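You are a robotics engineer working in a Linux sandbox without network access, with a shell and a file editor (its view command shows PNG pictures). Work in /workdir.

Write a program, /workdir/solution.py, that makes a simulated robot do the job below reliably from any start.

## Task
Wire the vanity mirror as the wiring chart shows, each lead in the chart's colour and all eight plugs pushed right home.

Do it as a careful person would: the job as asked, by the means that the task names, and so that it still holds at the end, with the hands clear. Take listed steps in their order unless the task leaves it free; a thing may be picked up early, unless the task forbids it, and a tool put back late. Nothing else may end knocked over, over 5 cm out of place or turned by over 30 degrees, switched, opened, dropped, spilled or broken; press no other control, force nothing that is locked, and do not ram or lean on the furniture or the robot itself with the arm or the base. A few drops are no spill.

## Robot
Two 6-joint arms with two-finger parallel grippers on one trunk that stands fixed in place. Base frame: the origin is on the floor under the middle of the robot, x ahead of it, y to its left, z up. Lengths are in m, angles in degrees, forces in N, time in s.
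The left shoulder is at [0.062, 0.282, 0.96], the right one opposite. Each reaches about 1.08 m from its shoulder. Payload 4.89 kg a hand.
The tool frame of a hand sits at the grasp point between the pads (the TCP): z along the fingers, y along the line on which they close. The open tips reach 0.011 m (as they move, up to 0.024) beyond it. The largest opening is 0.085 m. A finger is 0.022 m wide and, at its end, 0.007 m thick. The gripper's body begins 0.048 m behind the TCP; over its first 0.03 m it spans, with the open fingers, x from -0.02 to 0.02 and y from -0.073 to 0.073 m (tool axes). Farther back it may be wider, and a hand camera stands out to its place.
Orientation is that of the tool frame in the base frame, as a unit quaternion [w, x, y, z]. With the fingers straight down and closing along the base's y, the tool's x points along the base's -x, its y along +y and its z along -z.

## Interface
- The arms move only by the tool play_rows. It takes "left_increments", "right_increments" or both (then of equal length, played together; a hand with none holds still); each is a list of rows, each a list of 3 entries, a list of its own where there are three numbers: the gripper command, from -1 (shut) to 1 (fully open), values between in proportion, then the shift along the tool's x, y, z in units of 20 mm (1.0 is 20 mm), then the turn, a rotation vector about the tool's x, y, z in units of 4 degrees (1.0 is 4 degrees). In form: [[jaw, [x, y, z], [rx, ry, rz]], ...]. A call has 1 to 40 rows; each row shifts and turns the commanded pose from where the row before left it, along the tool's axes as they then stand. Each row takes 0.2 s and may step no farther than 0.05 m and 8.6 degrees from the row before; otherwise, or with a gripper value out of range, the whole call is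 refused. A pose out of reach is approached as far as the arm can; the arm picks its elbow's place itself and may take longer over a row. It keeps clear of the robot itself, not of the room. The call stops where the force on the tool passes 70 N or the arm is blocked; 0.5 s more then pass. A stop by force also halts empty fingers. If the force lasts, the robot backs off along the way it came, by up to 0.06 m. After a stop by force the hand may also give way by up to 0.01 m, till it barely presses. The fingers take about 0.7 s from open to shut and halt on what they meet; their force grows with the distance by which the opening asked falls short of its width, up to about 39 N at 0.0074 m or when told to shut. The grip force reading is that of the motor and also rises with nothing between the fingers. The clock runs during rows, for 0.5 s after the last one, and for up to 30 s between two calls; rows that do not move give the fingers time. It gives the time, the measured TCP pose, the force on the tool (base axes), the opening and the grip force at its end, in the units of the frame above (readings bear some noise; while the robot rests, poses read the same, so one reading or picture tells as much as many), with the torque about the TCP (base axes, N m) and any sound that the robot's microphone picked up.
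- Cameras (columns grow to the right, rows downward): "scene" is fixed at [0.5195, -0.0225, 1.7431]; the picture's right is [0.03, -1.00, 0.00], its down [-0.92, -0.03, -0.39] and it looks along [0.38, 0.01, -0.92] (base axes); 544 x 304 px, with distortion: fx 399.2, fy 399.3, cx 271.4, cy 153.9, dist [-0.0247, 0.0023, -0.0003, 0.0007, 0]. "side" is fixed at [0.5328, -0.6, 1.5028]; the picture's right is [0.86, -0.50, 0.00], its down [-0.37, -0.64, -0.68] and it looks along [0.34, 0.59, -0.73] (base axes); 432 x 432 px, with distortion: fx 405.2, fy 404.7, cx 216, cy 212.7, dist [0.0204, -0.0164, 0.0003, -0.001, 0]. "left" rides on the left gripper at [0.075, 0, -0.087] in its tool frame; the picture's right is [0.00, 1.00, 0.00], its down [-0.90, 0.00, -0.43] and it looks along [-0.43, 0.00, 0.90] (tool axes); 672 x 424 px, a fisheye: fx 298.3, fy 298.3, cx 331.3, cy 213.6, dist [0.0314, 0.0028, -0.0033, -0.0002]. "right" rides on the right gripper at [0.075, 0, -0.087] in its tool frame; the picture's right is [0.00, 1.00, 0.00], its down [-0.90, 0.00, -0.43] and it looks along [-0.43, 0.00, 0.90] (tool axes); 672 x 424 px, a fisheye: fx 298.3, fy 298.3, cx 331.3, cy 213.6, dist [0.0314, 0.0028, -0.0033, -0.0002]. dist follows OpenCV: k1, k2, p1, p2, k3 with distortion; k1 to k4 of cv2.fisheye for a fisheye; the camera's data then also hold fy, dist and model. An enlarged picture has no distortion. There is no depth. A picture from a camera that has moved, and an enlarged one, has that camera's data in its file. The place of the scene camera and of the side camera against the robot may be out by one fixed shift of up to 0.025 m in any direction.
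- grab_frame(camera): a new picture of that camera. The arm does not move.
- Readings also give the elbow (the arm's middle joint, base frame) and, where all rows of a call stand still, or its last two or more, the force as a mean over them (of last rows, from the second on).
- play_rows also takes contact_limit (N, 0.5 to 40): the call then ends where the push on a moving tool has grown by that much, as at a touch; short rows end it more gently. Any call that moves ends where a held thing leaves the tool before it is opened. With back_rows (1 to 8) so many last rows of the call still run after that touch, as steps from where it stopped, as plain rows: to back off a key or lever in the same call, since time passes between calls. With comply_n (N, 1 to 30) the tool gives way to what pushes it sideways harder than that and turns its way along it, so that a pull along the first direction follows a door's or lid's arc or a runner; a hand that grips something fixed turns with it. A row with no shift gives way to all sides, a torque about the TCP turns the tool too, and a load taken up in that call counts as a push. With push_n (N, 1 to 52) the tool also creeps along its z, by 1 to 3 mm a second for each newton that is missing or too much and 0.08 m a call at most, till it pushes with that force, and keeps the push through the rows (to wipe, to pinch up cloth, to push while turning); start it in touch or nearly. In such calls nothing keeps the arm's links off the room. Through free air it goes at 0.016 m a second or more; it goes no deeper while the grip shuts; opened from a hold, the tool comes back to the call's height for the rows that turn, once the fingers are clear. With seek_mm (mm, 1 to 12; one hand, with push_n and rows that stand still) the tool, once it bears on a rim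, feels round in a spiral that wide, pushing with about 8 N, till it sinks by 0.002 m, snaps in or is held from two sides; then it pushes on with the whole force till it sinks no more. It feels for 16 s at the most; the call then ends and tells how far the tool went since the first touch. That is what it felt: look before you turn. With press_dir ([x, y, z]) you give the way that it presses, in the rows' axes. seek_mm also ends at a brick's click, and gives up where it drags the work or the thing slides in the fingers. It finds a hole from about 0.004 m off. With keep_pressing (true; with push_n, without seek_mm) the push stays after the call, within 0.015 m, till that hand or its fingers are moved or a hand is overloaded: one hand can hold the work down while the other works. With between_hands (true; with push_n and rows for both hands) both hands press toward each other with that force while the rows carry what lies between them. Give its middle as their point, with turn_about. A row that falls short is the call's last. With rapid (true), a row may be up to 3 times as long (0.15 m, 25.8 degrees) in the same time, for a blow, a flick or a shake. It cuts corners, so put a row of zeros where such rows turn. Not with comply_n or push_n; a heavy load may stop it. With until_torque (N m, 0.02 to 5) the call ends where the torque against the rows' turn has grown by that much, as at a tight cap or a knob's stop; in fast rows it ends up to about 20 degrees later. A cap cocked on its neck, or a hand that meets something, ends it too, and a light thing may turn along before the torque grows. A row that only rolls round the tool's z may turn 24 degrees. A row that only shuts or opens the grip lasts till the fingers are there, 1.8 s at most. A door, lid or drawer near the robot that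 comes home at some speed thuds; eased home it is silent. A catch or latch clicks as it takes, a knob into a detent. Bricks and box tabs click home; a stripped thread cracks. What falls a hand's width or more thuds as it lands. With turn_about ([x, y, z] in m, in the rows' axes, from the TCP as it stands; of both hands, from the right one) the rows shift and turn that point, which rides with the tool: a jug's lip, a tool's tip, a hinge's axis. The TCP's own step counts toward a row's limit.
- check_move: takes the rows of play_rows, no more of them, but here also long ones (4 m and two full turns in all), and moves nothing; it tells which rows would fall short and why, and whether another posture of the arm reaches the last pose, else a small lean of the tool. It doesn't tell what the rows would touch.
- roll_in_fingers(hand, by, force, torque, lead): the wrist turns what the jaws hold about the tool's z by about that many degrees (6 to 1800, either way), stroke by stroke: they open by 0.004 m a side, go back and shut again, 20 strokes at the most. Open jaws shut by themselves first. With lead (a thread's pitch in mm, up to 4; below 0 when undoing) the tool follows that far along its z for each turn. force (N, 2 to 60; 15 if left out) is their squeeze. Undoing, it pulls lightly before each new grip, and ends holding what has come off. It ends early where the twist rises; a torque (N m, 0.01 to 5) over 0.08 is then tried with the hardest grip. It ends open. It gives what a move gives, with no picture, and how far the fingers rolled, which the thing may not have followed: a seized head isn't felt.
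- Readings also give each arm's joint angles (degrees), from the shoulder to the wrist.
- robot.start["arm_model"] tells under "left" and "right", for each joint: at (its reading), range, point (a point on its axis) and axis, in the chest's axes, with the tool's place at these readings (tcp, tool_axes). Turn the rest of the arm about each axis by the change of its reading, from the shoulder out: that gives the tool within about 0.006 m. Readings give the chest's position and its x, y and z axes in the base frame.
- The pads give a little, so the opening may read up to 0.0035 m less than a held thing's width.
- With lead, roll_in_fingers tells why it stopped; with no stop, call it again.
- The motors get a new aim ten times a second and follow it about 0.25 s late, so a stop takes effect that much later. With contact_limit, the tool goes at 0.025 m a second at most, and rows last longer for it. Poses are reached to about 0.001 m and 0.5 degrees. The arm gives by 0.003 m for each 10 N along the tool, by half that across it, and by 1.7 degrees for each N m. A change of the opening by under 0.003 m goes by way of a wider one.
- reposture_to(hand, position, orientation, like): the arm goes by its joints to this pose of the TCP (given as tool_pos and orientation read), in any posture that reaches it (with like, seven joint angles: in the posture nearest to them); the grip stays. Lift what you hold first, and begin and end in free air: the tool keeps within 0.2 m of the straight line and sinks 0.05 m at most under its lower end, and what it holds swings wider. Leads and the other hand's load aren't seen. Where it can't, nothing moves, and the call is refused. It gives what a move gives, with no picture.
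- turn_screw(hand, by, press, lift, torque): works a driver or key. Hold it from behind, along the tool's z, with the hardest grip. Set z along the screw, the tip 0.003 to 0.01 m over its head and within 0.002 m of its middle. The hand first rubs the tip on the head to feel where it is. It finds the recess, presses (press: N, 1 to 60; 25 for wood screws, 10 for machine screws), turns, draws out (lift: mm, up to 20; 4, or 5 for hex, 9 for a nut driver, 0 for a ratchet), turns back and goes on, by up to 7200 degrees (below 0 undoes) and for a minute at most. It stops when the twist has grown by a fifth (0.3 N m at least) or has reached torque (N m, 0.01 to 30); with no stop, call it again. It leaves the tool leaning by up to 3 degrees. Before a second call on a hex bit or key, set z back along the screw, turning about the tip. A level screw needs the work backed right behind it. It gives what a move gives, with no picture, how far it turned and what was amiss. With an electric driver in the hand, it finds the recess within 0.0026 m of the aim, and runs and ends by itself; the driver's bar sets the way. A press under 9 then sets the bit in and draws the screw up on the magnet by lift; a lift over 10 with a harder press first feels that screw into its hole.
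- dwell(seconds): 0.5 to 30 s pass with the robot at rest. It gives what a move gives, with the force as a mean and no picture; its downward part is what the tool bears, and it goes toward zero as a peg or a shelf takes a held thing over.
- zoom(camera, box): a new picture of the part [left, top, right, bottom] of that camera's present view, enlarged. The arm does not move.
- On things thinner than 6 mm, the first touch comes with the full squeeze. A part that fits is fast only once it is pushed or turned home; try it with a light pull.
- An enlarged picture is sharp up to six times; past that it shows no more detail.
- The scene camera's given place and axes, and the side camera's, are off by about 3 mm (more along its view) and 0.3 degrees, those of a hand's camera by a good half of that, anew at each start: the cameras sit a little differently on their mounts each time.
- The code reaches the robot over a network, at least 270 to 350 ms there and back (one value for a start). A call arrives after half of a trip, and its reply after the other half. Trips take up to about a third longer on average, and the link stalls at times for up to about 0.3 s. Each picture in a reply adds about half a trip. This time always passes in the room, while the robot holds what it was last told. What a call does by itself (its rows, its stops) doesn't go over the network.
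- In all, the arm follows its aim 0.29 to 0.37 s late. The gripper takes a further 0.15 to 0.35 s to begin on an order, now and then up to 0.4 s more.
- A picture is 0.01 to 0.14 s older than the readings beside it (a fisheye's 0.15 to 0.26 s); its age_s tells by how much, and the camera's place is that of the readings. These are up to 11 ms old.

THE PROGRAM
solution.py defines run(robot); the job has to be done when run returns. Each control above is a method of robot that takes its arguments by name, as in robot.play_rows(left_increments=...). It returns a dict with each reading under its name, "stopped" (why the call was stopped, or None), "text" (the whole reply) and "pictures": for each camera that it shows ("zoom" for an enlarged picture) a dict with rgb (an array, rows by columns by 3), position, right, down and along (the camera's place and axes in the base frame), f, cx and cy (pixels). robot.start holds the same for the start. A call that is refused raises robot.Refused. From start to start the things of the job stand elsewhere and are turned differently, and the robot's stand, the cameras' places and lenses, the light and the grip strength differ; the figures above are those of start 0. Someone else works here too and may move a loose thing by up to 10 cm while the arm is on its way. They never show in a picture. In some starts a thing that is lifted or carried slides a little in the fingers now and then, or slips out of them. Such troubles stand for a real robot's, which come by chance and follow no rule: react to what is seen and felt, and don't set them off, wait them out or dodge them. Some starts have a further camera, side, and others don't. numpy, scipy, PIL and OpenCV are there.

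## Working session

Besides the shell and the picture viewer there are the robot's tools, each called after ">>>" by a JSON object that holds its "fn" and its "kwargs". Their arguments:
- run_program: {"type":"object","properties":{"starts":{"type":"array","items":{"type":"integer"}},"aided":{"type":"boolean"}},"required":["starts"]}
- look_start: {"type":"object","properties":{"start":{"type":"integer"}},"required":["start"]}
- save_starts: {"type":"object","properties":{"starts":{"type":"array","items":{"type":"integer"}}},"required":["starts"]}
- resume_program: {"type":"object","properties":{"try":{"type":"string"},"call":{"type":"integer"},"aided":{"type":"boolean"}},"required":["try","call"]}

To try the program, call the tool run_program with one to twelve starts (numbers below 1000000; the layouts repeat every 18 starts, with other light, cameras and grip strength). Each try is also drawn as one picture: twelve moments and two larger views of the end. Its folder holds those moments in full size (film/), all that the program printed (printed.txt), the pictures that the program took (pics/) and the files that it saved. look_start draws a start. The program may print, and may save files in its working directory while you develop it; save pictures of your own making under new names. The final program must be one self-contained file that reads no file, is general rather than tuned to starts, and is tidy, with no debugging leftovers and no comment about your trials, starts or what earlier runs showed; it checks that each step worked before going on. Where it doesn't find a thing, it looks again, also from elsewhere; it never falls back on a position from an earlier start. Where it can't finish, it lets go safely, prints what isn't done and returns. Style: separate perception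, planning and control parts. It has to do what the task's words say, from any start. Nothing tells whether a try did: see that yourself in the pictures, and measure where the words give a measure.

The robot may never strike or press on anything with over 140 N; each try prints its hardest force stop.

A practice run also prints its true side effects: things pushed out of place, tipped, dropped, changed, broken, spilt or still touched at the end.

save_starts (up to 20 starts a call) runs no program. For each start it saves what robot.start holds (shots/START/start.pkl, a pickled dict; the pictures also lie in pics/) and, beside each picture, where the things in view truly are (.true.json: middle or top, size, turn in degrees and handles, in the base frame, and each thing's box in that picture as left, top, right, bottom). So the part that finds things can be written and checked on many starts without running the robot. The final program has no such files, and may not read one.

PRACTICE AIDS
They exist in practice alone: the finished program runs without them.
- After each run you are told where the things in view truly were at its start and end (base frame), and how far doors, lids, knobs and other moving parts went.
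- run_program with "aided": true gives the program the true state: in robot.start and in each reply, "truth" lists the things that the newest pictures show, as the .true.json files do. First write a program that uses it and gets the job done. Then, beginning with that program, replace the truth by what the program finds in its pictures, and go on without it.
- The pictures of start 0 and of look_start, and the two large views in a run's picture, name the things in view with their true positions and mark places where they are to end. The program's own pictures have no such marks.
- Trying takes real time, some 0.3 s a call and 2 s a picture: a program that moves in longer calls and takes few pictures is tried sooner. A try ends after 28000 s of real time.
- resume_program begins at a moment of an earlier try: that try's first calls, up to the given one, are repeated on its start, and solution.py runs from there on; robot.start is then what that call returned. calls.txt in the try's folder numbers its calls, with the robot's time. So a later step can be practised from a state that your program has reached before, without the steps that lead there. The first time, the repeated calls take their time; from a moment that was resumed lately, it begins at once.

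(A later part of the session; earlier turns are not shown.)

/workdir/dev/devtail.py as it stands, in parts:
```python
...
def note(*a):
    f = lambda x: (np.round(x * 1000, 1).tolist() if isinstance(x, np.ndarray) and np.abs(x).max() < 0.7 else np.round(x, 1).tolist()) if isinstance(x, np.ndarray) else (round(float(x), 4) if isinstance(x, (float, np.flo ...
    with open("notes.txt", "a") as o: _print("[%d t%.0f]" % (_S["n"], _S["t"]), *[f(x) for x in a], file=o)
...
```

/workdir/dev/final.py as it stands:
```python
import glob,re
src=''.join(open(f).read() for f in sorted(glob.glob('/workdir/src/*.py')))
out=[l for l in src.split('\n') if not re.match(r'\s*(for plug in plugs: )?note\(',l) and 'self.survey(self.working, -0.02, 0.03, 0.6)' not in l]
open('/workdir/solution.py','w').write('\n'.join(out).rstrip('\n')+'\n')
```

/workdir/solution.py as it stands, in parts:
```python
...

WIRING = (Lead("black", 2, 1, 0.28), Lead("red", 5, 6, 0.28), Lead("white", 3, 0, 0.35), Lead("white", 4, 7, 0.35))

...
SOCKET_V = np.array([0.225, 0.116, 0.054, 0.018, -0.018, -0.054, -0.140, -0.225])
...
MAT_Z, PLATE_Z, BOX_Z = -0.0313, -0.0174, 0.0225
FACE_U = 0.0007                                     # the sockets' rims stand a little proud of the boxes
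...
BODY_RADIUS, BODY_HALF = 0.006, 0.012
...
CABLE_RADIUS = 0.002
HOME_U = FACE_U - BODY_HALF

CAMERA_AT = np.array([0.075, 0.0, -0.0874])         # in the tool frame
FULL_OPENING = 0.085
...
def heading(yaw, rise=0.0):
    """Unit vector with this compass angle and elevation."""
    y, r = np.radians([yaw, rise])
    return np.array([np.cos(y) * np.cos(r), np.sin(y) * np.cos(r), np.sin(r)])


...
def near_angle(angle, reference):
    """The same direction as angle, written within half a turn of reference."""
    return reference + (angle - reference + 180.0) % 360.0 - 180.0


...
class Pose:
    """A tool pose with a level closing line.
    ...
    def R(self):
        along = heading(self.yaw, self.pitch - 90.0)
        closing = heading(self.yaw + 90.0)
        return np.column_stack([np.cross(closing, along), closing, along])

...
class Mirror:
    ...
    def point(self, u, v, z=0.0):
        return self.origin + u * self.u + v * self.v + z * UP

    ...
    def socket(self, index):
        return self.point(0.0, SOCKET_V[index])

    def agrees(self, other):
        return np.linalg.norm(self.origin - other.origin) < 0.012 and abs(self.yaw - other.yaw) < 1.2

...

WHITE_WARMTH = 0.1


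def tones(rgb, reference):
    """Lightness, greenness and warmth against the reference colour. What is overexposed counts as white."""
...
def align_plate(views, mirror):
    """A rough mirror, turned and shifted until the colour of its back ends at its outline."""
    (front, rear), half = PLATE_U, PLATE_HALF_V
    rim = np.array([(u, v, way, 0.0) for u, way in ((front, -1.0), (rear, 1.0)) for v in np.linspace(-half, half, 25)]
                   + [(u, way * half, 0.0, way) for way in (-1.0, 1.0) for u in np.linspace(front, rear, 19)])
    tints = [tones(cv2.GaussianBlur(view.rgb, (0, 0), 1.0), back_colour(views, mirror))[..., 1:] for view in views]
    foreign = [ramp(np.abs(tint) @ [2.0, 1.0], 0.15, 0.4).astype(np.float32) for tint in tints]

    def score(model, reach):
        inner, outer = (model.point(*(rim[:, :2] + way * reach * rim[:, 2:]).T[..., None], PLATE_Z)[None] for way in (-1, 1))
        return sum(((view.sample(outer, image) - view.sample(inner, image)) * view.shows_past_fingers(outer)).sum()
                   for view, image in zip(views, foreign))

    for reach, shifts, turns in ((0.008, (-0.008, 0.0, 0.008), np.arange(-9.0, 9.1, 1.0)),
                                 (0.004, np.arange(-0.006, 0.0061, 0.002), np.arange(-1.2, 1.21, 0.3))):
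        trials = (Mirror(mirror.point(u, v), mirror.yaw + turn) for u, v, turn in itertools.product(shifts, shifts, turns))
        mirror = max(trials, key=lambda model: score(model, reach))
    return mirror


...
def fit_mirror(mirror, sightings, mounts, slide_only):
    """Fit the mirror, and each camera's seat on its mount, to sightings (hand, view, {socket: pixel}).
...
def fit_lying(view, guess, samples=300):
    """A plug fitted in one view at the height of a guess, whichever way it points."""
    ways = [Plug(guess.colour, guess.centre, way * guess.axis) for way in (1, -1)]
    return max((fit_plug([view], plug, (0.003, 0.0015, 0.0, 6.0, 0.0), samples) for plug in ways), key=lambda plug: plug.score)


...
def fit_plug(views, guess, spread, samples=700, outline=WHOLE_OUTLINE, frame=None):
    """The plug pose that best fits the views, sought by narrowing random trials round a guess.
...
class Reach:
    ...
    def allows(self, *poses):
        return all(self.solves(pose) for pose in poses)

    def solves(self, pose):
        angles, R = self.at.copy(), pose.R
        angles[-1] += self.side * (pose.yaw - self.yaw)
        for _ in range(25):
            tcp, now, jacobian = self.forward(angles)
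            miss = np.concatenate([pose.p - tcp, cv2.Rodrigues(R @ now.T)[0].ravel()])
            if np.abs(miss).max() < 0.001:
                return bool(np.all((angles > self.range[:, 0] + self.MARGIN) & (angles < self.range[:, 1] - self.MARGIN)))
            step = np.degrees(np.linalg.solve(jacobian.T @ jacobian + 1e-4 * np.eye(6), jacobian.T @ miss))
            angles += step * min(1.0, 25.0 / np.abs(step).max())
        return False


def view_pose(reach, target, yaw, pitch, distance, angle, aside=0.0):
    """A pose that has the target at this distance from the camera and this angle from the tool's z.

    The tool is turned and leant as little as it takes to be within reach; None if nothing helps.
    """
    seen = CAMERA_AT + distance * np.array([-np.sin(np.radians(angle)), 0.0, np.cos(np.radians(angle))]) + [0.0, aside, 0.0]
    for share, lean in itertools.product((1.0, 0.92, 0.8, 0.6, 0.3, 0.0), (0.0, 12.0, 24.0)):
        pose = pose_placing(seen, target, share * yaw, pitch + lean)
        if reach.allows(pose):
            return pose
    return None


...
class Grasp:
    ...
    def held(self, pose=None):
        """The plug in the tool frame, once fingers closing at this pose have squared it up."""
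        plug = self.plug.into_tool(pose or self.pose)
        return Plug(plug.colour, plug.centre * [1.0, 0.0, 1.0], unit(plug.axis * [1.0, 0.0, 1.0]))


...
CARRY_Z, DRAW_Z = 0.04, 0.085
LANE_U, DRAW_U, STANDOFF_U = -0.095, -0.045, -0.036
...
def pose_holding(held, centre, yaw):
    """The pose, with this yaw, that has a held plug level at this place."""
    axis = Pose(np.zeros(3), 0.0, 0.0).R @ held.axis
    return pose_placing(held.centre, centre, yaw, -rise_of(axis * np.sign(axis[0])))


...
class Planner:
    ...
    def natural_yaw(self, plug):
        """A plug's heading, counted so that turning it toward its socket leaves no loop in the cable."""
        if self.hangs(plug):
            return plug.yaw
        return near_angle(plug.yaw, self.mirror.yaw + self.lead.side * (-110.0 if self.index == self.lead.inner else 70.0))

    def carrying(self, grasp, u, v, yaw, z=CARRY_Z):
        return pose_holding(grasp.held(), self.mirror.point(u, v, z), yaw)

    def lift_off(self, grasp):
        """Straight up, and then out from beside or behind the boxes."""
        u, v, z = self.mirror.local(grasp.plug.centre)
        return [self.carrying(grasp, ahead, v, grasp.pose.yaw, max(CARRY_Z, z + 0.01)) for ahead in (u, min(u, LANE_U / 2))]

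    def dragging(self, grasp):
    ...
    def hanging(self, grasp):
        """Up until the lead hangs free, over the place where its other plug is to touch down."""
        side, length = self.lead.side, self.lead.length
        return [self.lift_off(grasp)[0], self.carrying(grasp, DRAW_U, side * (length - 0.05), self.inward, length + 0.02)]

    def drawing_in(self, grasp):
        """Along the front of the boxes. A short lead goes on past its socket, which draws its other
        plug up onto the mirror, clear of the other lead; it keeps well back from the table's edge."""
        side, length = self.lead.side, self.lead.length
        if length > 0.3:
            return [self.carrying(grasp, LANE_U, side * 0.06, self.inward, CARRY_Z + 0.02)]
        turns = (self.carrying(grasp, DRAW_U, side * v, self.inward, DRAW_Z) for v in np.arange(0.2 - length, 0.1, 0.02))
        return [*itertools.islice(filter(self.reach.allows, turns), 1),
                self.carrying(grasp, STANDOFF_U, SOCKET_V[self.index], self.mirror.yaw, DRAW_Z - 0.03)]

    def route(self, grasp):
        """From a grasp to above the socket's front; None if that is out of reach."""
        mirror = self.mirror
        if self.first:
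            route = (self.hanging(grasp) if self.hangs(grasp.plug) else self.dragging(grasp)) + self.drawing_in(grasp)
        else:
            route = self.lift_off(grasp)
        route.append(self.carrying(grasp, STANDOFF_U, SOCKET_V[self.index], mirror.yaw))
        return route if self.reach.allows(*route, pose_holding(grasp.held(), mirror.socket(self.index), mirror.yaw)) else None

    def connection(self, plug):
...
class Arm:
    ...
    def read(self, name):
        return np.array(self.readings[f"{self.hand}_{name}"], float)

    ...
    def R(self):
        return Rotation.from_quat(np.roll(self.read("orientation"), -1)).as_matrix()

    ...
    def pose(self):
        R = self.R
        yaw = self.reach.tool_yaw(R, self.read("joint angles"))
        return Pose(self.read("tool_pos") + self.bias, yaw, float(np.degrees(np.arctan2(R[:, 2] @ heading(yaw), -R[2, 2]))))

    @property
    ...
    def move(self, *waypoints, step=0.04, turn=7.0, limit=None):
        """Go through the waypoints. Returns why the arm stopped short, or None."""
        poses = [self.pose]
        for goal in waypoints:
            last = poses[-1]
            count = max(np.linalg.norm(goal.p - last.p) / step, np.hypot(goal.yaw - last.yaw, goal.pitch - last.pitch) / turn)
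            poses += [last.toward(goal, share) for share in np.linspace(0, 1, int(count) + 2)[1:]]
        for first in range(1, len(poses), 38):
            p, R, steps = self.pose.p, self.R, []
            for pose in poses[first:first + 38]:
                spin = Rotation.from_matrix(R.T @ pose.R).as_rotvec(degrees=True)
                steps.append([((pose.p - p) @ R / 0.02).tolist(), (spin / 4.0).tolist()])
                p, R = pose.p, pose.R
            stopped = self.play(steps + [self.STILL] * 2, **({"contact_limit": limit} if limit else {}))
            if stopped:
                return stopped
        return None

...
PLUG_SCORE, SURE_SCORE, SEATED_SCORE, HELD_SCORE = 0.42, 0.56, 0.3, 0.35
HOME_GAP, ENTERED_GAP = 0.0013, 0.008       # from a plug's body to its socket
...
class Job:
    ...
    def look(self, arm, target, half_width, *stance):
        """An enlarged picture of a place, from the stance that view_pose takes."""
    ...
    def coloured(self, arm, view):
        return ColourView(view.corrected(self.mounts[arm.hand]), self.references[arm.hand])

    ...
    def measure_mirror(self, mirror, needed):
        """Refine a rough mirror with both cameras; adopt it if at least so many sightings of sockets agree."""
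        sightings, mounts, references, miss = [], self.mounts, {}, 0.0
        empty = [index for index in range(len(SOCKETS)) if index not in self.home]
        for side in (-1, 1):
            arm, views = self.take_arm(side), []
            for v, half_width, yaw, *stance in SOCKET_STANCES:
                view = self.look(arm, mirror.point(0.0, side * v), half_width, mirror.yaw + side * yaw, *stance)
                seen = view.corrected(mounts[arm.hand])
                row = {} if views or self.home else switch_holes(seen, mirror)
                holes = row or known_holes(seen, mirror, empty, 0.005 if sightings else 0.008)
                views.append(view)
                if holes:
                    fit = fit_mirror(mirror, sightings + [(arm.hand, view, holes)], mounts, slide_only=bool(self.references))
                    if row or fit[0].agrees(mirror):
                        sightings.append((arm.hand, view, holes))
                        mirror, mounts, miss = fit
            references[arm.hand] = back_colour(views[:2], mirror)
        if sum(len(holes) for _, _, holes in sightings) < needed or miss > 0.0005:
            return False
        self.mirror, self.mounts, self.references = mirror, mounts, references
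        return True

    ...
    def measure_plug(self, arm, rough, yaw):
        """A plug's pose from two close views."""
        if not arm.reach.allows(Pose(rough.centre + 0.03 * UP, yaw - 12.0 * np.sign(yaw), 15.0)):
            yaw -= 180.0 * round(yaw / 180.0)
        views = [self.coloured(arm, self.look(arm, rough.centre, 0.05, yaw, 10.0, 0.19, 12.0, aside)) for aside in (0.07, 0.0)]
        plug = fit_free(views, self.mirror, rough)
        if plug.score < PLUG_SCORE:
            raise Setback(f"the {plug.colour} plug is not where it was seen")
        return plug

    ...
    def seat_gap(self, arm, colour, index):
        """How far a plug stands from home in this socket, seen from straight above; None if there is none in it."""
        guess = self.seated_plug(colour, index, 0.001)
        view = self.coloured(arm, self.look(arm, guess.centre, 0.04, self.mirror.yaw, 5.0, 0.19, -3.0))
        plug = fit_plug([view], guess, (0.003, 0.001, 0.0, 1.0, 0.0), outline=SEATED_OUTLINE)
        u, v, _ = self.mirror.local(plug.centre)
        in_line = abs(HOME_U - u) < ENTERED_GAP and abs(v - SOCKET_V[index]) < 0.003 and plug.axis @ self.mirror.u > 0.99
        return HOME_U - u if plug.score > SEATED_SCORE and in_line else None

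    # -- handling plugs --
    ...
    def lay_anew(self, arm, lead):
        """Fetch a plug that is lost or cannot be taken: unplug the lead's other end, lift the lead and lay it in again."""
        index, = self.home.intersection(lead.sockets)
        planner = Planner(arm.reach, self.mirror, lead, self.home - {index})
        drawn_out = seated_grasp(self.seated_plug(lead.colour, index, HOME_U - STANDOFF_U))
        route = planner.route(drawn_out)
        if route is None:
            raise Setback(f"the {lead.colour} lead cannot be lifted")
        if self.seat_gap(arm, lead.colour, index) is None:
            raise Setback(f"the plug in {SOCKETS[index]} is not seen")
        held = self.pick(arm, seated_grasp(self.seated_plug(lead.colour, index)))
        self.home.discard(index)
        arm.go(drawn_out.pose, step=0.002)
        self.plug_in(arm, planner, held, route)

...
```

```bash
cd /workdir; python - <<'E'
def sub(p,old,new):
    p='src/'+p+'.py'; s=open(p).read(); assert s.count(old)==1,(p,old,s.count(old)); open(p,'w').write(s.replace(old,new))
sub('d_mirror','''        inner, outer = (model.point(*(rim[:, :2] + way * reach * rim[:, 2:]).T[..., None], PLATE_Z)[None] for way in (-1, 1))
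''','''        inner, outer = (model.point(*(rim[:, :2] + way * reach * rim[:, 2:]).T[..., None], PLATE_Z)[None]
                        for way in (-1, 1))
''')
sub('d_mirror','''        trials = (Mirror(mirror.point(u, v), mirror.yaw + turn) for u, v, turn in itertools.product(shifts, shifts, turns))
''','''        trials = [Mirror(mirror.point(u, v), mirror.yaw + turn) for u in shifts for v in shifts for turn in turns]
''')
sub('e_plug','''    return max((fit_plug([view], plug, (0.003, 0.0015, 0.0, 6.0, 0.0), samples) for plug in ways), key=lambda plug: plug.score)
''','''    fits = [fit_plug([view], plug, (0.003, 0.0015, 0.0, 6.0, 0.0), samples) for plug in ways]
    return max(fits, key=lambda plug: plug.score)
''')
sub('f_plan','''                return bool(np.all((angles > self.range[:, 0] + self.MARGIN) & (angles < self.range[:, 1] - self.MARGIN)))
''','''                return bool(np.all(np.minimum(angles - self.range[:, 0], self.range[:, 1] - angles) > self.MARGIN))
''')
sub('f_plan','''    seen = CAMERA_AT + distance * np.array([-np.sin(np.radians(angle)), 0.0, np.cos(np.radians(angle))]) + [0.0, aside, 0.0]
''','''    seen = CAMERA_AT + [-distance * np.sin(np.radians(angle)), aside, distance * np.cos(np.radians(angle))]
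''')
sub('f_plan','''        return near_angle(plug.yaw, self.mirror.yaw + self.lead.side * (-110.0 if self.index == self.lead.inner else 70.0))
''','''        usual = -110.0 if self.index == self.lead.inner else 70.0
        return near_angle(plug.yaw, self.mirror.yaw + self.lead.side * usual)
''')
sub('f_plan','''        return [self.carrying(grasp, ahead, v, grasp.pose.yaw, max(CARRY_Z, z + 0.01)) for ahead in (u, min(u, LANE_U / 2))]
''','''        height = max(CARRY_Z, z + 0.01)
        return [self.carrying(grasp, ahead, v, grasp.pose.yaw, height) for ahead in (u, min(u, LANE_U / 2))]
''')
sub('f_plan','''        return [self.lift_off(grasp)[0], self.carrying(grasp, DRAW_U, side * (length - 0.05), self.inward, length + 0.02)]
''','''        aloft = self.carrying(grasp, DRAW_U, side * (length - 0.05), self.inward, length + 0.02)
        return [self.lift_off(grasp)[0], aloft]
''')
sub('f_plan','''        turns = (self.carrying(grasp, DRAW_U, side * v, self.inward, DRAW_Z) for v in np.arange(0.2 - length, 0.1, 0.02))
''','''        turns = (self.carrying(grasp, DRAW_U, side * v, self.inward, DRAW_Z)
                 for v in np.arange(0.2 - length, 0.1, 0.02))
''')
sub('f_plan','''        return route if self.reach.allows(*route, pose_holding(grasp.held(), mirror.socket(self.index), mirror.yaw)) else None
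''','''        pushed_in = pose_holding(grasp.held(), mirror.socket(self.index), mirror.yaw)
        return route if self.reach.allows(*route, pushed_in) else None
''')
sub('g_control','''        return Pose(self.read("tool_pos") + self.bias, yaw, float(np.degrees(np.arctan2(R[:, 2] @ heading(yaw), -R[2, 2]))))
''','''        pitch = float(np.degrees(np.arctan2(R[:, 2] @ heading(yaw), -R[2, 2])))
        return Pose(self.read("tool_pos") + self.bias, yaw, pitch)
''')
sub('g_control','''            count = max(np.linalg.norm(goal.p - last.p) / step, np.hypot(goal.yaw - last.yaw, goal.pitch - last.pitch) / turn)
''','''            count = max(np.linalg.norm(goal.p - last.p) / step,
                        np.hypot(goal.yaw - last.yaw, goal.pitch - last.pitch) / turn)
''')
sub('h_job','''                    fit = fit_mirror(mirror, sightings + [(arm.hand, view, holes)], mounts, slide_only=bool(self.references))
                    if row or fit[0].agrees(mirror):
                        sightings.append((arm.hand, view, holes))
                        mirror, mounts, miss = fit
''','''                    extended = sightings + [(arm.hand, view, holes)]
                    fit = fit_mirror(mirror, extended, mounts, slide_only=bool(self.references))
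                    if row or fit[0].agrees(mirror):
                        sightings, (mirror, mounts, miss) = extended, fit
''')
sub('h_job','''        views = [self.coloured(arm, self.look(arm, rough.centre, 0.05, yaw, 10.0, 0.19, 12.0, aside)) for aside in (0.07, 0.0)]
''','''        views = [self.coloured(arm, self.look(arm, rough.centre, 0.05, yaw, 10.0, 0.19, 12.0, aside))
                 for aside in (0.07, 0.0)]
''')
sub('h_job','''        in_line = abs(HOME_U - u) < ENTERED_GAP and abs(v - SOCKET_V[index]) < 0.003 and plug.axis @ self.mirror.u > 0.99
        return HOME_U - u if plug.score > SEATED_SCORE and in_line else None
''','''        in_line = abs(v - SOCKET_V[index]) < 0.003 and plug.axis @ self.mirror.u > 0.99
        return HOME_U - u if plug.score > SEATED_SCORE and in_line and abs(HOME_U - u) < ENTERED_GAP else None
''')
sub('h_job','''"""Fetch a plug that is lost or cannot be taken: unplug the lead's other end, lift the lead and lay it in again."""''','''"""Fetch a plug that is lost or cannot be taken: unplug the other end, lift the lead and lay it in again."""''')
sub('b_data','''WIRING = (''','''# What the wiring chart shows, in the order of work.
WIRING = (''')
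sub('d_mirror','''WHITE_WARMTH = 0.1


''','')
sub('b_data','''HOME_U = FACE_U - BODY_HALF
''','''HOME_U = FACE_U - BODY_HALF
WHITE_WARMTH = 0.1                                  # of a white lead against the mirror's back
''')
E
python dev/final.py; python -c "import ast;ast.parse(open('solution.py').read())"; awk 'length>120' solution.py; grep -c "note(" solution.py; cp solution.py dev/final_024.py; md5sum solution.py; sed -n '/def wire(self)/,$p' solution.py
```

```text
0
5542915fe34263564211b2607572ec49  solution.py
    def wire(self):
        self.locate_mirror()
        for _ in range(2):
            for lead in WIRING:
                self.wire_lead(lead)
            for lead in sorted(WIRING, key=lambda lead: lead.side):
                self.review(lead, lead.sockets)
            if len(self.home) == len(SOCKETS):
                break

    def withdraw(self):
        """Let go of anything that is held, and take the hands clear."""
        for arm in sorted(self.arms.values(), key=lambda arm: arm is not self.working):
            try:
                self.put_down(arm)
                self.park(arm)
            except Setback as setback:
                print(f"While withdrawing: {setback}")


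def run(robot):
    job = Job(robot)
    try:
        job.wire()
    except (Setback, Impasse) as reason:
        print(f"Giving up: {reason}")
    job.withdraw()
    missing = [name for index, name in enumerate(SOCKETS) if index not in job.home]
    print("Not plugged in: " + ", ".join(missing) if missing else "All eight plugs are home.")
```

>>> {"fn": "run_program", "kwargs": {"starts": [102,103,104,105,106,107,108,109,110,111,112,113]}}

```text
start 102: the program ran to its end; ended at 945 s after 377 calls; force stops 0; side effects: none; picture: runs/024_start102/film.png
truly, at the start (base frame, m): black lead middle [0.851, 0.217, 0.746]; black plug middle [0.711, 0.217, 0.749], turned -90.0 degrees; black plug middle [0.992, 0.217, 0.749], turned -90.0 degrees; white lead middle [0.819, 0.145, 0.746]; white plug middle [0.644, 0.132, 0.749], turned -86.0 degrees; white plug middle [0.994, 0.159, 0.749], turned -86.0 degrees; red lead middle [0.785, -0.514, 0.746]; red plug middle [0.647, -0.54, 0.749], turned -79.0 degrees; red plug middle [0.923, -0.487, 0.749], turned -79.0 degrees; white lead middle [0.829, -0.47, 0.746]; white plug middle [0.654, -0.483, 0.749], turned -86.0 degrees; white plug middle [1.005, -0.457, 0.749], turned -86.0 degrees
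truly, at the end (base frame, m): black lead middle [0.683, -0.069, 0.764]; black plug middle [0.76, -0.11, 0.774], turned 90.0 degrees; black plug middle [0.761, -0.048, 0.774], turned -91.0 degrees; white lead middle [0.682, -0.032, 0.766]; white plug middle [0.759, -0.146, 0.774], turned 89.0 degrees; white plug middle [0.762, 0.061, 0.774], turned -91.0 degrees; red lead middle [0.683, -0.252, 0.765]; red plug middle [0.759, -0.218, 0.774], turned 89.0 degrees; red plug middle [0.758, -0.304, 0.774], turned -90.0 degrees; white lead middle [0.677, -0.283, 0.766]; white plug middle [0.759, -0.182, 0.774], turned 89.0 degrees; white plug middle [0.756, -0.389, 0.774], turned -90.0 degrees
All eight plugs are home.

start 103: the program ran to its end; ended at 967 s after 368 calls; force stops 0; side effects: none; picture: runs/024_start103/film.png
truly, at the start (base frame, m): black lead middle [0.838, 0.322, 0.746]; black plug middle [0.698, 0.317, 0.749], turned -88.0 degrees; black plug middle [0.979, 0.327, 0.749], turned -88.0 degrees; white lead middle [0.814, 0.276, 0.746]; white plug middle [0.639, 0.275, 0.749], turned -90.0 degrees; white plug middle [0.99, 0.277, 0.749], turned -90.0 degrees; red lead middle [0.82, -0.415, 0.746]; red plug middle [0.682, -0.438, 0.749], turned -81.0 degrees; red plug middle [0.959, -0.393, 0.749], turned -81.0 degrees; white lead middle [0.822, -0.354, 0.746]; white plug middle [0.646, -0.356, 0.749], turned -89.0 degrees; white plug middle [0.998, -0.353, 0.749], turned -90.0 degrees; vanity mirror back middle [0.81, -0.045, 0.77], turned -92.0 degrees
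truly, at the end (base frame, m): black lead middle [0.667, 0.047, 0.766]; black plug middle [0.744, 0.011, 0.774], turned 89.0 degrees; black plug middle [0.746, 0.073, 0.774], turned -92.0 degrees; white lead middle [0.669, 0.092, 0.768]; white plug middle [0.743, -0.025, 0.774], turned 88.0 degrees; white plug middle [0.749, 0.182, 0.774], turned -92.0 degrees; red lead middle [0.664, -0.129, 0.765]; red plug middle [0.741, -0.097, 0.774], turned 88.0 degrees; red plug middle [0.738, -0.183, 0.774], turned -92.0 degrees; white lead middle [0.658, -0.16, 0.766]; white plug middle [0.742, -0.061, 0.774], turned 88.0 degrees; white plug middle [0.736, -0.268, 0.773], turned -92.0 degrees
All eight plugs are home.

start 104: the program ran to its end; ended at 1003 s after 392 calls; force stops 0; side effects: none; picture: runs/024_start104/film.png
truly, at the start (base frame, m): black lead middle [0.837, 0.283, 0.746]; black plug middle [0.697, 0.294, 0.749], turned -94.0 degrees; black plug middle [0.977, 0.272, 0.749], turned -94.0 degrees; white lead middle [0.825, 0.22, 0.746]; white plug middle [0.649, 0.221, 0.749], turned -90.0 degrees; white plug middle [1.001, 0.219, 0.749], turned -90.0 degrees; red lead middle [0.794, -0.475, 0.746]; red plug middle [0.654, -0.466, 0.749], turned -94.0 degrees; red plug middle [0.935, -0.485, 0.749], turned -94.0 degrees; white lead middle [0.82, -0.425, 0.746]; white plug middle [0.645, -0.436, 0.749], turned -87.0 degrees; white plug middle [0.996, -0.415, 0.749], turned -87.0 degrees; vanity mirror back middle [0.82, -0.076, 0.77], turned -90.0 degrees
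truly, at the end (base frame, m): black lead middle [0.676, 0.005, 0.768]; black plug middle [0.753, -0.022, 0.774], turned 90.0 degrees; black plug middle [0.753, 0.04, 0.774], turned -94.0 degrees; white lead middle [0.677, 0.06, 0.769]; white plug middle [0.753, -0.058, 0.774], turned 90.0 degrees; white plug middle [0.754, 0.149, 0.774], turned -91.0 degrees; red lead middle [0.677, -0.163, 0.765]; red plug middle [0.752, -0.13, 0.774], turned 89.0 degrees; red plug middle [0.752, -0.216, 0.774], turned -90.0 degrees; white lead middle [0.671, -0.195, 0.767]; white plug middle [0.752, -0.094, 0.775], turned 89.0 degrees; white plug middle [0.751, -0.301, 0.774], turned -90.0 degrees
All eight plugs are home.

start 105: the program ran to its end; ended at 1109 s after 433 calls; force stops 0; side effects: none; picture: runs/024_start105/film.png
truly, at the start (base frame, m): black lead middle [0.947, 0.338, 0.746]; black plug middle [0.807, 0.345, 0.749], turned -93.0 degrees; black plug middle [1.088, 0.331, 0.749], turned -93.0 degrees; white lead middle [0.917, 0.288, 0.746]; white plug middle [0.746, 0.331, 0.749], turned -104.0 degrees; white plug middle [1.087, 0.245, 0.749], turned -104.0 degrees; red lead middle [0.944, -0.414, 0.746]; red plug middle [0.804, -0.421, 0.749], turned -87.0 degrees; red plug middle [1.085, -0.407, 0.749], turned -87.0 degrees; white lead middle [0.918, -0.387, 0.746]; white plug middle [0.743, -0.404, 0.749], turned -85.0 degrees; white plug middle [1.093, -0.371, 0.749], turned -85.0 degrees
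truly, at the end (base frame, m): black lead middle [0.764, 0.044, 0.766]; black plug middle [0.841, 0.007, 0.774], turned 89.0 degrees; black plug middle [0.842, 0.069, 0.774], turned -92.0 degrees; white lead middle [0.765, 0.088, 0.767]; white plug middle [0.84, -0.029, 0.774], turned 89.0 degrees; white plug middle [0.844, 0.178, 0.773], turned -92.0 degrees; red lead middle [0.763, -0.134, 0.765]; red plug middle [0.839, -0.101, 0.774], turned 88.0 degrees; red plug middle [0.837, -0.187, 0.774], turned -91.0 degrees; white lead middle [0.757, -0.165, 0.765]; white plug middle [0.839, -0.065, 0.774], turned 89.0 degrees; white plug middle [0.835, -0.272, 0.773], turned -90.0 degrees
All eight plugs are home.

start 106: the program ran to its end; ended at 871 s after 343 calls; force stops 0; side effects: none; picture: runs/024_start106/film.png
truly, at the start (base frame, m): black lead middle [0.845, 0.418, 0.746]; black plug middle [0.705, 0.432, 0.749], turned -96.0 degrees; black plug middle [0.985, 0.404, 0.749], turned -96.0 degrees; white lead middle [0.815, 0.353, 0.746]; white plug middle [0.64, 0.345, 0.749], turned -87.0 degrees; white plug middle [0.991, 0.362, 0.749], turned -87.0 degrees; red lead middle [0.846, -0.297, 0.746]; red plug middle [0.706, -0.298, 0.749], turned -89.0 degrees; red plug middle [0.987, -0.295, 0.749], turned -89.0 degrees; white lead middle [0.83, -0.255, 0.746]; white plug middle [0.654, -0.257, 0.749], turned -89.0 degrees; white plug middle [1.005, -0.252, 0.749], turned -89.0 degrees; vanity mirror back middle [0.81, 0.031, 0.77], turned -90.0 degrees
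truly, at the end (base frame, m): black lead middle [0.665, 0.119, 0.766]; black plug middle [0.743, 0.085, 0.774], turned 90.0 degrees; black plug middle [0.743, 0.148, 0.774], turned -91.0 degrees; white lead middle [0.665, 0.164, 0.768]; white plug middle [0.743, 0.05, 0.774], turned 90.0 degrees; white plug middle [0.743, 0.256, 0.774], turned -90.0 degrees; red lead middle [0.667, -0.056, 0.765]; red plug middle [0.743, -0.022, 0.774], turned 89.0 degrees; red plug middle [0.743, -0.109, 0.774], turned -90.0 degrees; white lead middle [0.662, -0.088, 0.767]; white plug middle [0.743, 0.014, 0.774], turned 90.0 degrees; white plug middle [0.742, -0.193, 0.774], turned -90.0 degrees
All eight plugs are home.

start 107: the program ran to its end; ended at 852 s after 337 calls; force stops 0; side effects: none; picture: runs/024_start107/film.png
truly, at the start (base frame, m): black lead middle [0.827, 0.288, 0.746]; black plug middle [0.686, 0.281, 0.749], turned -87.0 degrees; black plug middle [0.967, 0.294, 0.749], turned -87.0 degrees; white lead middle [0.82, 0.205, 0.746]; white plug middle [0.644, 0.205, 0.749], turned -90.0 degrees; white plug middle [0.996, 0.205, 0.749], turned -90.0 degrees; red lead middle [0.8, -0.476, 0.747]; red plug middle [0.665, -0.443, 0.749], turned -108.0 degrees; red plug middle [0.941, -0.485, 0.749], turned -87.0 degrees; white lead middle [0.834, -0.444, 0.746]; white plug middle [0.663, -0.484, 0.749], turned -78.0 degrees; white plug middle [1.006, -0.407, 0.749], turned -78.0 degrees; vanity mirror back middle [0.81, -0.084, 0.77], turned -90.0 degrees
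truly, at the end (base frame, m): black lead middle [0.667, -0.007, 0.769]; black plug middle [0.743, -0.03, 0.774], turned 91.0 degrees; black plug middle [0.743, 0.033, 0.774], turned 96.0 degrees; white lead middle [0.666, 0.052, 0.768]; white plug middle [0.743, -0.065, 0.774], turned 90.0 degrees; white plug middle [0.743, 0.142, 0.774], turned -90.0 degrees; red lead middle [0.667, -0.171, 0.765]; red plug middle [0.742, -0.137, 0.774], turned 90.0 degrees; red plug middle [0.742, -0.223, 0.774], turned -90.0 degrees; white lead middle [0.662, -0.203, 0.766]; white plug middle [0.743, -0.101, 0.774], turned 90.0 degrees; white plug middle [0.742, -0.308, 0.774], turned -90.0 degrees
All eight plugs are home.

start 108: the program ran to its end; ended at 938 s after 364 calls; force stops 0; side effects: none; picture: runs/024_start108/film.png
truly, at the start (base frame, m): black lead middle [0.833, 0.355, 0.746]; black plug middle [0.693, 0.36, 0.749], turned -92.0 degrees; black plug middle [0.974, 0.349, 0.749], turned -92.0 degrees; white lead middle [0.863, 0.285, 0.746]; white plug middle [0.688, 0.293, 0.749], turned -93.0 degrees; white plug middle [1.039, 0.277, 0.749], turned -93.0 degrees; red lead middle [0.843, -0.385, 0.746]; red plug middle [0.703, -0.375, 0.749], turned -94.0 degrees; red plug middle [0.984, -0.395, 0.749], turned -94.0 degrees; white lead middle [0.866, -0.32, 0.746]; white plug middle [0.69, -0.32, 0.749], turned -90.0 degrees; white plug middle [1.041, -0.319, 0.749], turned -90.0 degrees
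truly, at the end (base frame, m): black lead middle [0.721, 0.059, 0.768]; black plug middle [0.798, 0.032, 0.774], turned 91.0 degrees; black plug middle [0.798, 0.094, 0.774], turned -93.0 degrees; white lead middle [0.722, 0.113, 0.769]; white plug middle [0.798, -0.004, 0.774], turned 90.0 degrees; white plug middle [0.799, 0.203, 0.774], turned -90.0 degrees; red lead middle [0.722, -0.11, 0.765]; red plug middle [0.798, -0.076, 0.774], turned 90.0 degrees; red plug middle [0.797, -0.162, 0.774], turned -90.0 degrees; white lead middle [0.717, -0.142, 0.766]; white plug middle [0.798, -0.04, 0.774], turned 90.0 degrees; white plug middle [0.797, -0.247, 0.774], turned -90.0 degrees
All eight plugs are home.

start 109: the program ran to its end; ended at 856 s after 337 calls; force stops 0; side effects: none; picture: runs/024_start109/film.png
truly, at the start (base frame, m): black lead middle [0.807, 0.309, 0.746]; black plug middle [0.666, 0.309, 0.749], turned -90.0 degrees; black plug middle [0.948, 0.309, 0.749], turned -90.0 degrees; white lead middle [0.819, 0.266, 0.746]; white plug middle [0.643, 0.273, 0.749], turned -92.0 degrees; white plug middle [0.994, 0.26, 0.749], turned -92.0 degrees; red lead middle [0.779, -0.358, 0.747]; red plug middle [0.643, -0.321, 0.749], turned -99.0 degrees; red plug middle [0.904, -0.419, 0.749], turned -120.0 degrees; white lead middle [0.824, -0.377, 0.746]; white plug middle [0.649, -0.381, 0.749], turned -91.0 degrees; white plug middle [0.999, -0.359, 0.749], turned -85.0 degrees; vanity mirror back middle [0.817, -0.029, 0.77], turned -89.0 degrees
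truly, at the end (base frame, m): black lead middle [0.671, 0.057, 0.766]; black plug middle [0.749, 0.024, 0.774], turned 91.0 degrees; black plug middle [0.748, 0.086, 0.774], turned -90.0 degrees; white lead middle [0.67, 0.103, 0.767]; white plug middle [0.749, -0.012, 0.774], turned 90.0 degrees; white plug middle [0.747, 0.195, 0.774], turned -89.0 degrees; red lead middle [0.675, -0.118, 0.766]; red plug middle [0.75, -0.084, 0.774], turned 90.0 degrees; red plug middle [0.751, -0.17, 0.774], turned -89.0 degrees; white lead middle [0.67, -0.15, 0.768]; white plug middle [0.75, -0.048, 0.774], turned 91.0 degrees; white plug middle [0.752, -0.255, 0.774], turned -89.0 degrees
All eight plugs are home.

start 110: the program ran to its end; ended at 918 s after 342 calls; force stops 0; side effects: none; picture: runs/024_start110/film.png
truly, at the start (base frame, m): black lead middle [0.828, 0.396, 0.746]; black plug middle [0.688, 0.399, 0.749], turned -91.0 degrees; black plug middle [0.969, 0.394, 0.749], turned -91.0 degrees; white lead middle [0.815, 0.359, 0.746]; white plug middle [0.639, 0.355, 0.749], turned -89.0 degrees; white plug middle [0.99, 0.362, 0.749], turned -89.0 degrees; red lead middle [0.806, -0.329, 0.746]; red plug middle [0.666, -0.318, 0.749], turned -95.0 degrees; red plug middle [0.946, -0.341, 0.749], turned -95.0 degrees; white lead middle [0.815, -0.284, 0.746]; white plug middle [0.64, -0.271, 0.749], turned -94.0 degrees; white plug middle [0.99, -0.298, 0.749], turned -94.0 degrees; vanity mirror back middle [0.803, 0.042, 0.77], turned -90.0 degrees
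truly, at the end (base frame, m): black lead middle [0.658, 0.129, 0.766]; black plug middle [0.736, 0.096, 0.774], turned 90.0 degrees; black plug middle [0.736, 0.158, 0.774], turned -91.0 degrees; white lead middle [0.658, 0.176, 0.768]; white plug middle [0.736, 0.06, 0.774], turned 90.0 degrees; white plug middle [0.736, 0.267, 0.774], turned -91.0 degrees; red lead middle [0.66, -0.045, 0.766]; red plug middle [0.735, -0.012, 0.774], turned 89.0 degrees; red plug middle [0.735, -0.098, 0.774], turned -90.0 degrees; white lead middle [0.654, -0.077, 0.767]; white plug middle [0.735, 0.024, 0.774], turned 90.0 degrees; white plug middle [0.734, -0.183, 0.774], turned -90.0 degrees
All eight plugs are home.

start 111: the program ran to its end; ended at 860 s after 337 calls; force stops 0; side effects: none; picture: runs/024_start111/film.png
truly, at the start (base frame, m): black lead middle [0.746, 0.368, 0.75]; black plug middle [0.63, 0.32, 0.749], turned 90.0 degrees; black plug middle [0.783, 0.485, 0.746], turned 180.0 degrees; white lead middle [0.819, 0.275, 0.746]; white plug middle [0.644, 0.256, 0.749], turned -84.0 degrees; white plug middle [0.994, 0.295, 0.749], turned -84.0 degrees; red lead middle [0.8, -0.331, 0.755]; red plug middle [0.68, -0.399, 0.749], turned -68.0 degrees; red plug middle [0.894, -0.227, 0.763], turned -28.0 degrees; white lead middle [0.824, -0.385, 0.746]; white plug middle [0.651, -0.351, 0.749], turned -102.0 degrees; white plug middle [0.995, -0.424, 0.749], turned -104.0 degrees; vanity mirror back middle [0.824, -0.045, 0.77], turned -90.0 degrees
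truly, at the end (base frame, m): black lead middle [0.679, 0.035, 0.767]; black plug middle [0.757, 0.009, 0.774], turned -90.0 degrees; black plug middle [0.757, 0.071, 0.774], turned 90.0 degrees; white lead middle [0.679, 0.088, 0.77]; white plug middle [0.757, -0.027, 0.774], turned 90.0 degrees; white plug middle [0.756, 0.18, 0.774], turned -90.0 degrees; red lead middle [0.681, -0.133, 0.765]; red plug middle [0.757, -0.099, 0.774], turned 90.0 degrees; red plug middle [0.757, -0.185, 0.773], turned -89.0 degrees; white lead middle [0.676, -0.164, 0.765]; white plug middle [0.757, -0.063, 0.774], turned 90.0 degrees; white plug middle [0.757, -0.27, 0.773], turned -90.0 degrees
All eight plugs are home.

start 112: the program ran to its end; ended at 1050 s after 408 calls; force stops 0; side effects: none; picture: runs/024_start112/film.png
truly, at the start (base frame, m): black lead middle [0.85, 0.383, 0.746]; black plug middle [0.71, 0.38, 0.749], turned -89.0 degrees; black plug middle [0.991, 0.386, 0.749], turned -89.0 degrees; white lead middle [0.868, 0.28, 0.746]; white plug middle [0.693, 0.295, 0.749], turned -95.0 degrees; white plug middle [1.043, 0.266, 0.749], turned -95.0 degrees; red lead middle [0.859, -0.337, 0.746]; red plug middle [0.727, -0.387, 0.749], turned -67.0 degrees; red plug middle [0.992, -0.288, 0.749], turned -70.0 degrees; white lead middle [0.871, -0.324, 0.75]; white plug middle [0.695, -0.322, 0.749], turned 91.0 degrees; white plug middle [1.047, -0.334, 0.749], turned 83.0 degrees; vanity mirror back middle [0.875, -0.023, 0.77], turned -90.0 degrees
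truly, at the end (base frame, m): black lead middle [0.73, 0.063, 0.767]; black plug middle [0.808, 0.031, 0.774], turned 90.0 degrees; black plug middle [0.808, 0.093, 0.774], turned -91.0 degrees; white lead middle [0.731, 0.111, 0.767]; white plug middle [0.808, -0.005, 0.774], turned 90.0 degrees; white plug middle [0.807, 0.202, 0.773], turned -92.0 degrees; red lead middle [0.732, -0.111, 0.765]; red plug middle [0.808, -0.077, 0.774], turned 90.0 degrees; red plug middle [0.807, -0.163, 0.774], turned -90.0 degrees; white lead middle [0.727, -0.143, 0.766]; white plug middle [0.808, -0.041, 0.774], turned 90.0 degrees; white plug middle [0.807, -0.248, 0.774], turned -90.0 degrees
All eight plugs are home.

start 113: the program ran to its end; ended at 923 s after 368 calls; force stops 0; side effects: none; picture: runs/024_start113/film.png
truly, at the start (base frame, m): black lead middle [0.896, 0.28, 0.746]; black plug middle [0.755, 0.272, 0.749], turned -87.0 degrees; black plug middle [1.037, 0.287, 0.749], turned -87.0 degrees; white lead middle [0.868, 0.163, 0.746]; white plug middle [0.692, 0.163, 0.749], turned -90.0 degrees; white plug middle [1.044, 0.162, 0.749], turned -90.0 degrees; red lead middle [0.887, -0.454, 0.746]; red plug middle [0.747, -0.445, 0.749], turned -93.0 degrees; red plug middle [1.028, -0.462, 0.749], turned -93.0 degrees; white lead middle [0.878, -0.41, 0.746]; white plug middle [0.702, -0.401, 0.749], turned -93.0 degrees; white plug middle [1.053, -0.42, 0.749], turned -93.0 degrees
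truly, at the end (base frame, m): black lead middle [0.729, -0.03, 0.765]; black plug middle [0.807, -0.068, 0.774], turned 91.0 degrees; black plug middle [0.806, -0.005, 0.774], turned -90.0 degrees; white lead middle [0.728, 0.012, 0.767]; white plug middle [0.807, -0.103, 0.774], turned 90.0 degrees; white plug middle [0.806, 0.104, 0.774], turned -90.0 degrees; red lead middle [0.732, -0.21, 0.765]; red plug middle [0.807, -0.175, 0.774], turned 90.0 degrees; red plug middle [0.808, -0.261, 0.774], turned -89.0 degrees; white lead middle [0.727, -0.242, 0.766]; white plug middle [0.807, -0.139, 0.774], turned 90.0 degrees; white plug middle [0.808, -0.346, 0.774], turned -90.0 degrees
All eight plugs are home.
```

```bash
cd /workdir; md5sum solution.py; ls runs/024_start105 runs/024_start105/film | head -40; grep -vE "^[0-9]+ [0-9.]+ s (zoom|play_rows|grab_frame)$" runs/024_*/calls.txt | head; cd dev; python - <<'E'
import glob,cv2,numpy as np,json
rows=[]
for d in sorted(glob.glob('/workdir/runs/024_*')):
    fs=sorted(glob.glob(d+'/pics/*zoom*.png'),key=lambda f:int(f.split('/')[-1].split('_')[0]))[-8:]
    ims=[]
    for f in [fs[i] for i in (7,5,4,6,2,0,1,3)]:
        im=cv2.imread(f); h,w=im.shape[:2]; k=int(min(h,w)*0.26)
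        ims.append(cv2.resize(im[h//2-k:h//2+k,w//2-k:w//2+k],(135,135),interpolation=cv2.INTER_AREA))
    row=np.hstack(ims); cv2.putText(row,d[-3:],(2,14),0,0.5,(0,255,255),2); rows.append(row)
cv2.imwrite('seated_final.png',np.hstack([np.vstack(rows[:6]),np.zeros((810,12,3),np.uint8),np.vstack(rows[6:])]))
E
```

```text
5542915fe34263564211b2607572ec49  solution.py
runs/024_start105:
calls.txt
film
film.png
pics
printed.txt
solution.py

runs/024_start105/film:
00_0s.png
01_43s.png
02_86s.png
03_119s.png
04_183s.png
05_259s.png
06_373s.png
07_520s.png
08_721s.png
09_847s.png
10_999s.png
11_1109s.png
```

View /workdir/dev/seated_final.png

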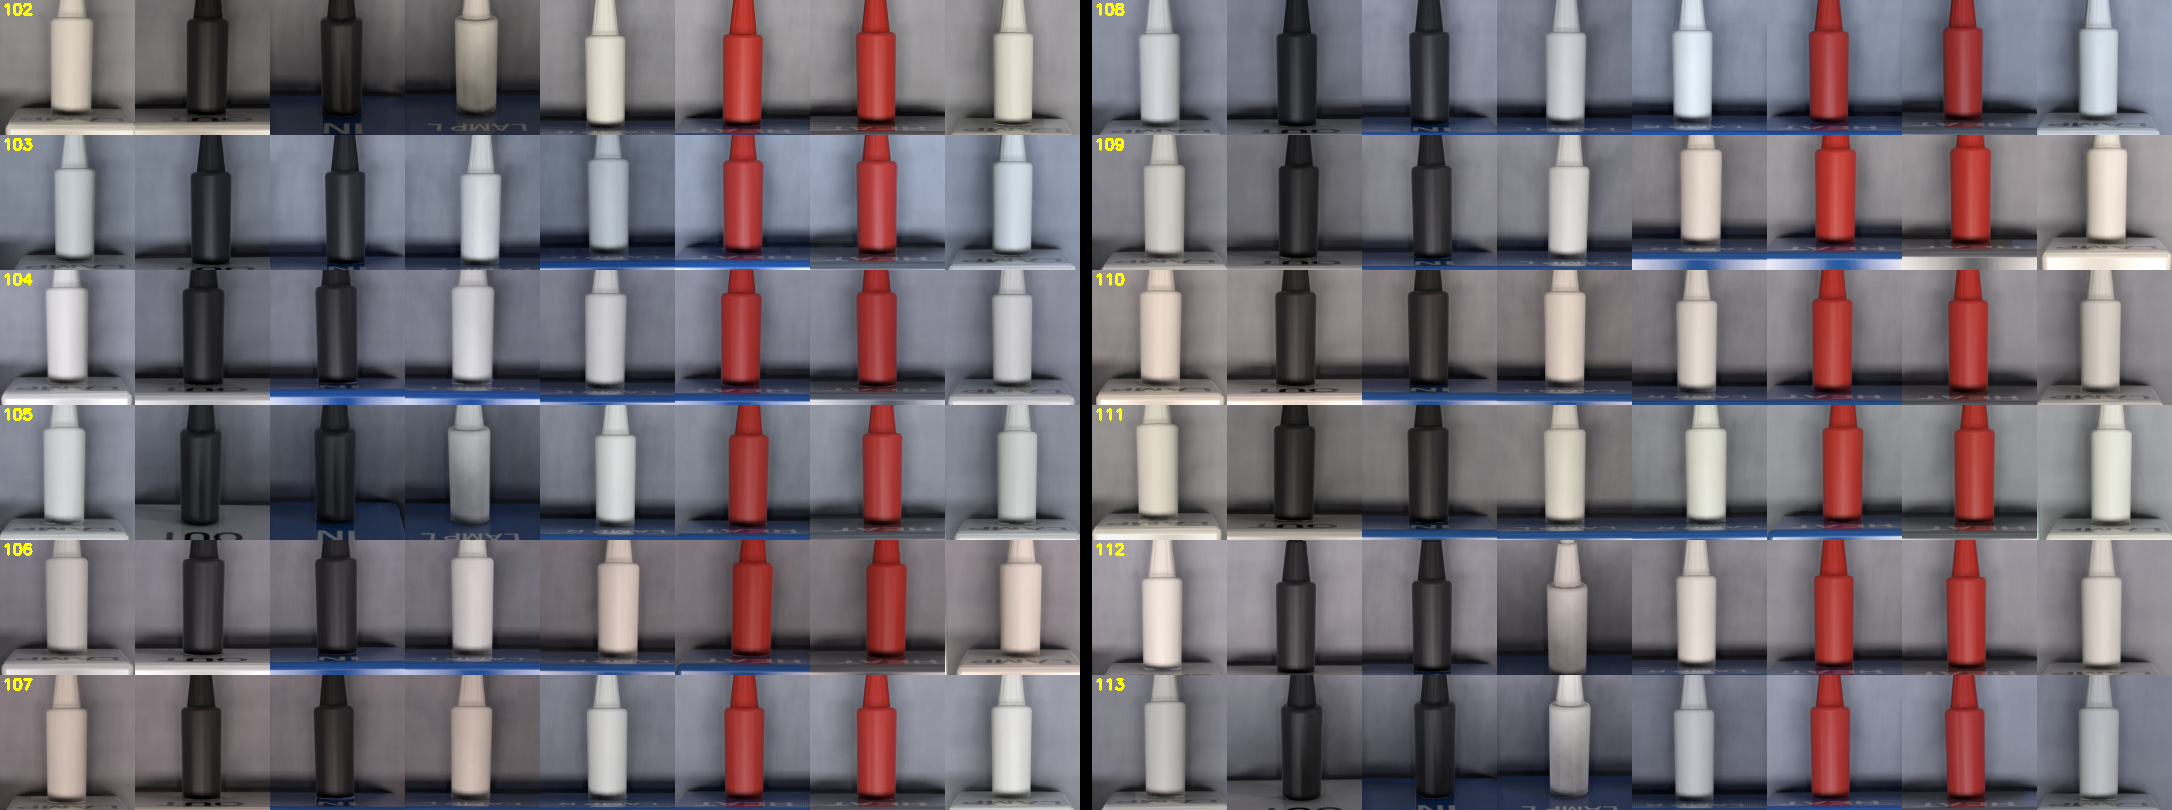

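View /workdir/runs/024_start105/film.png

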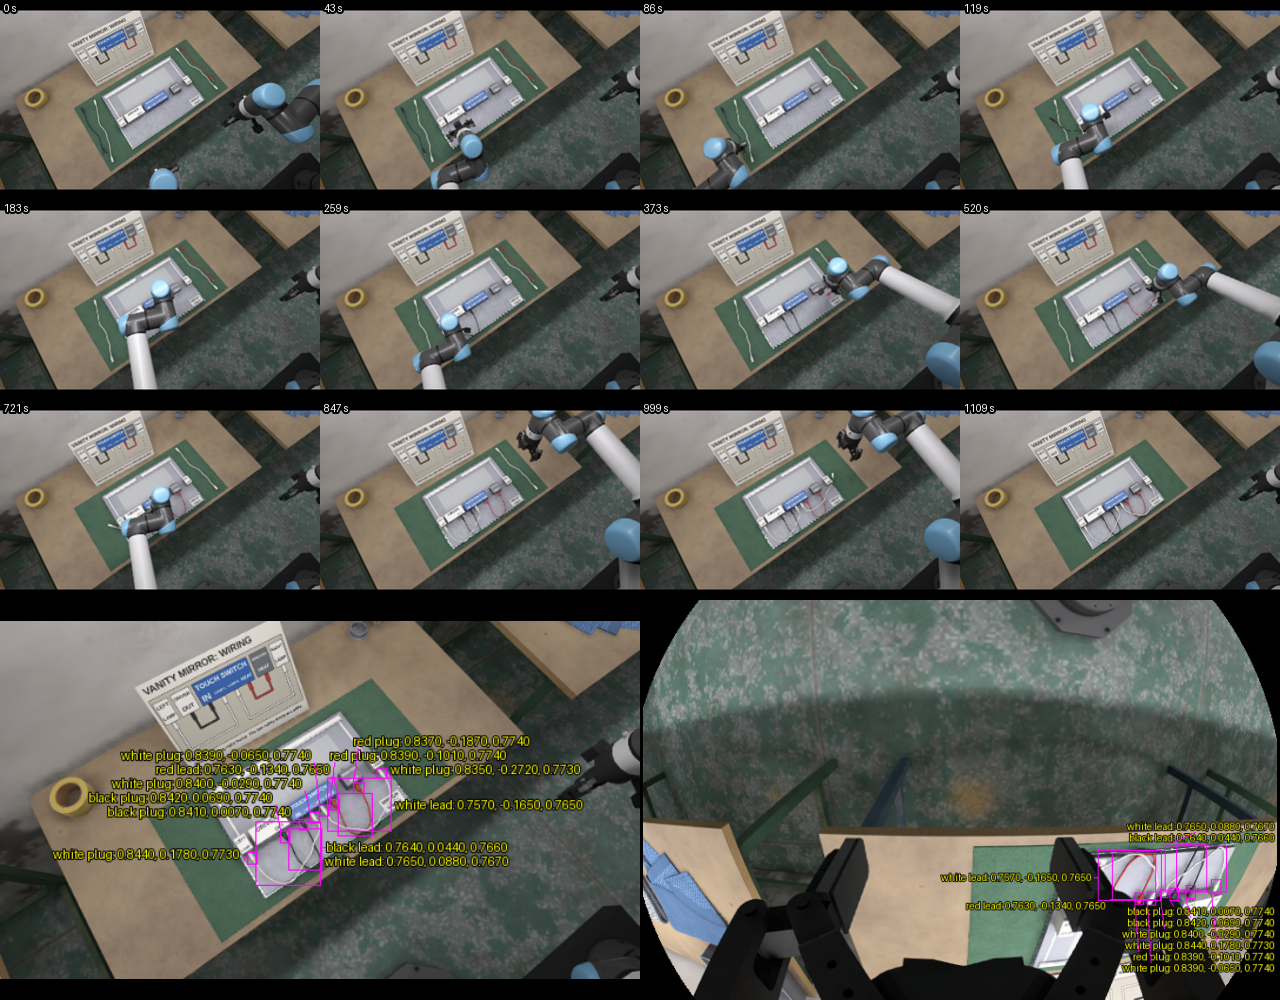

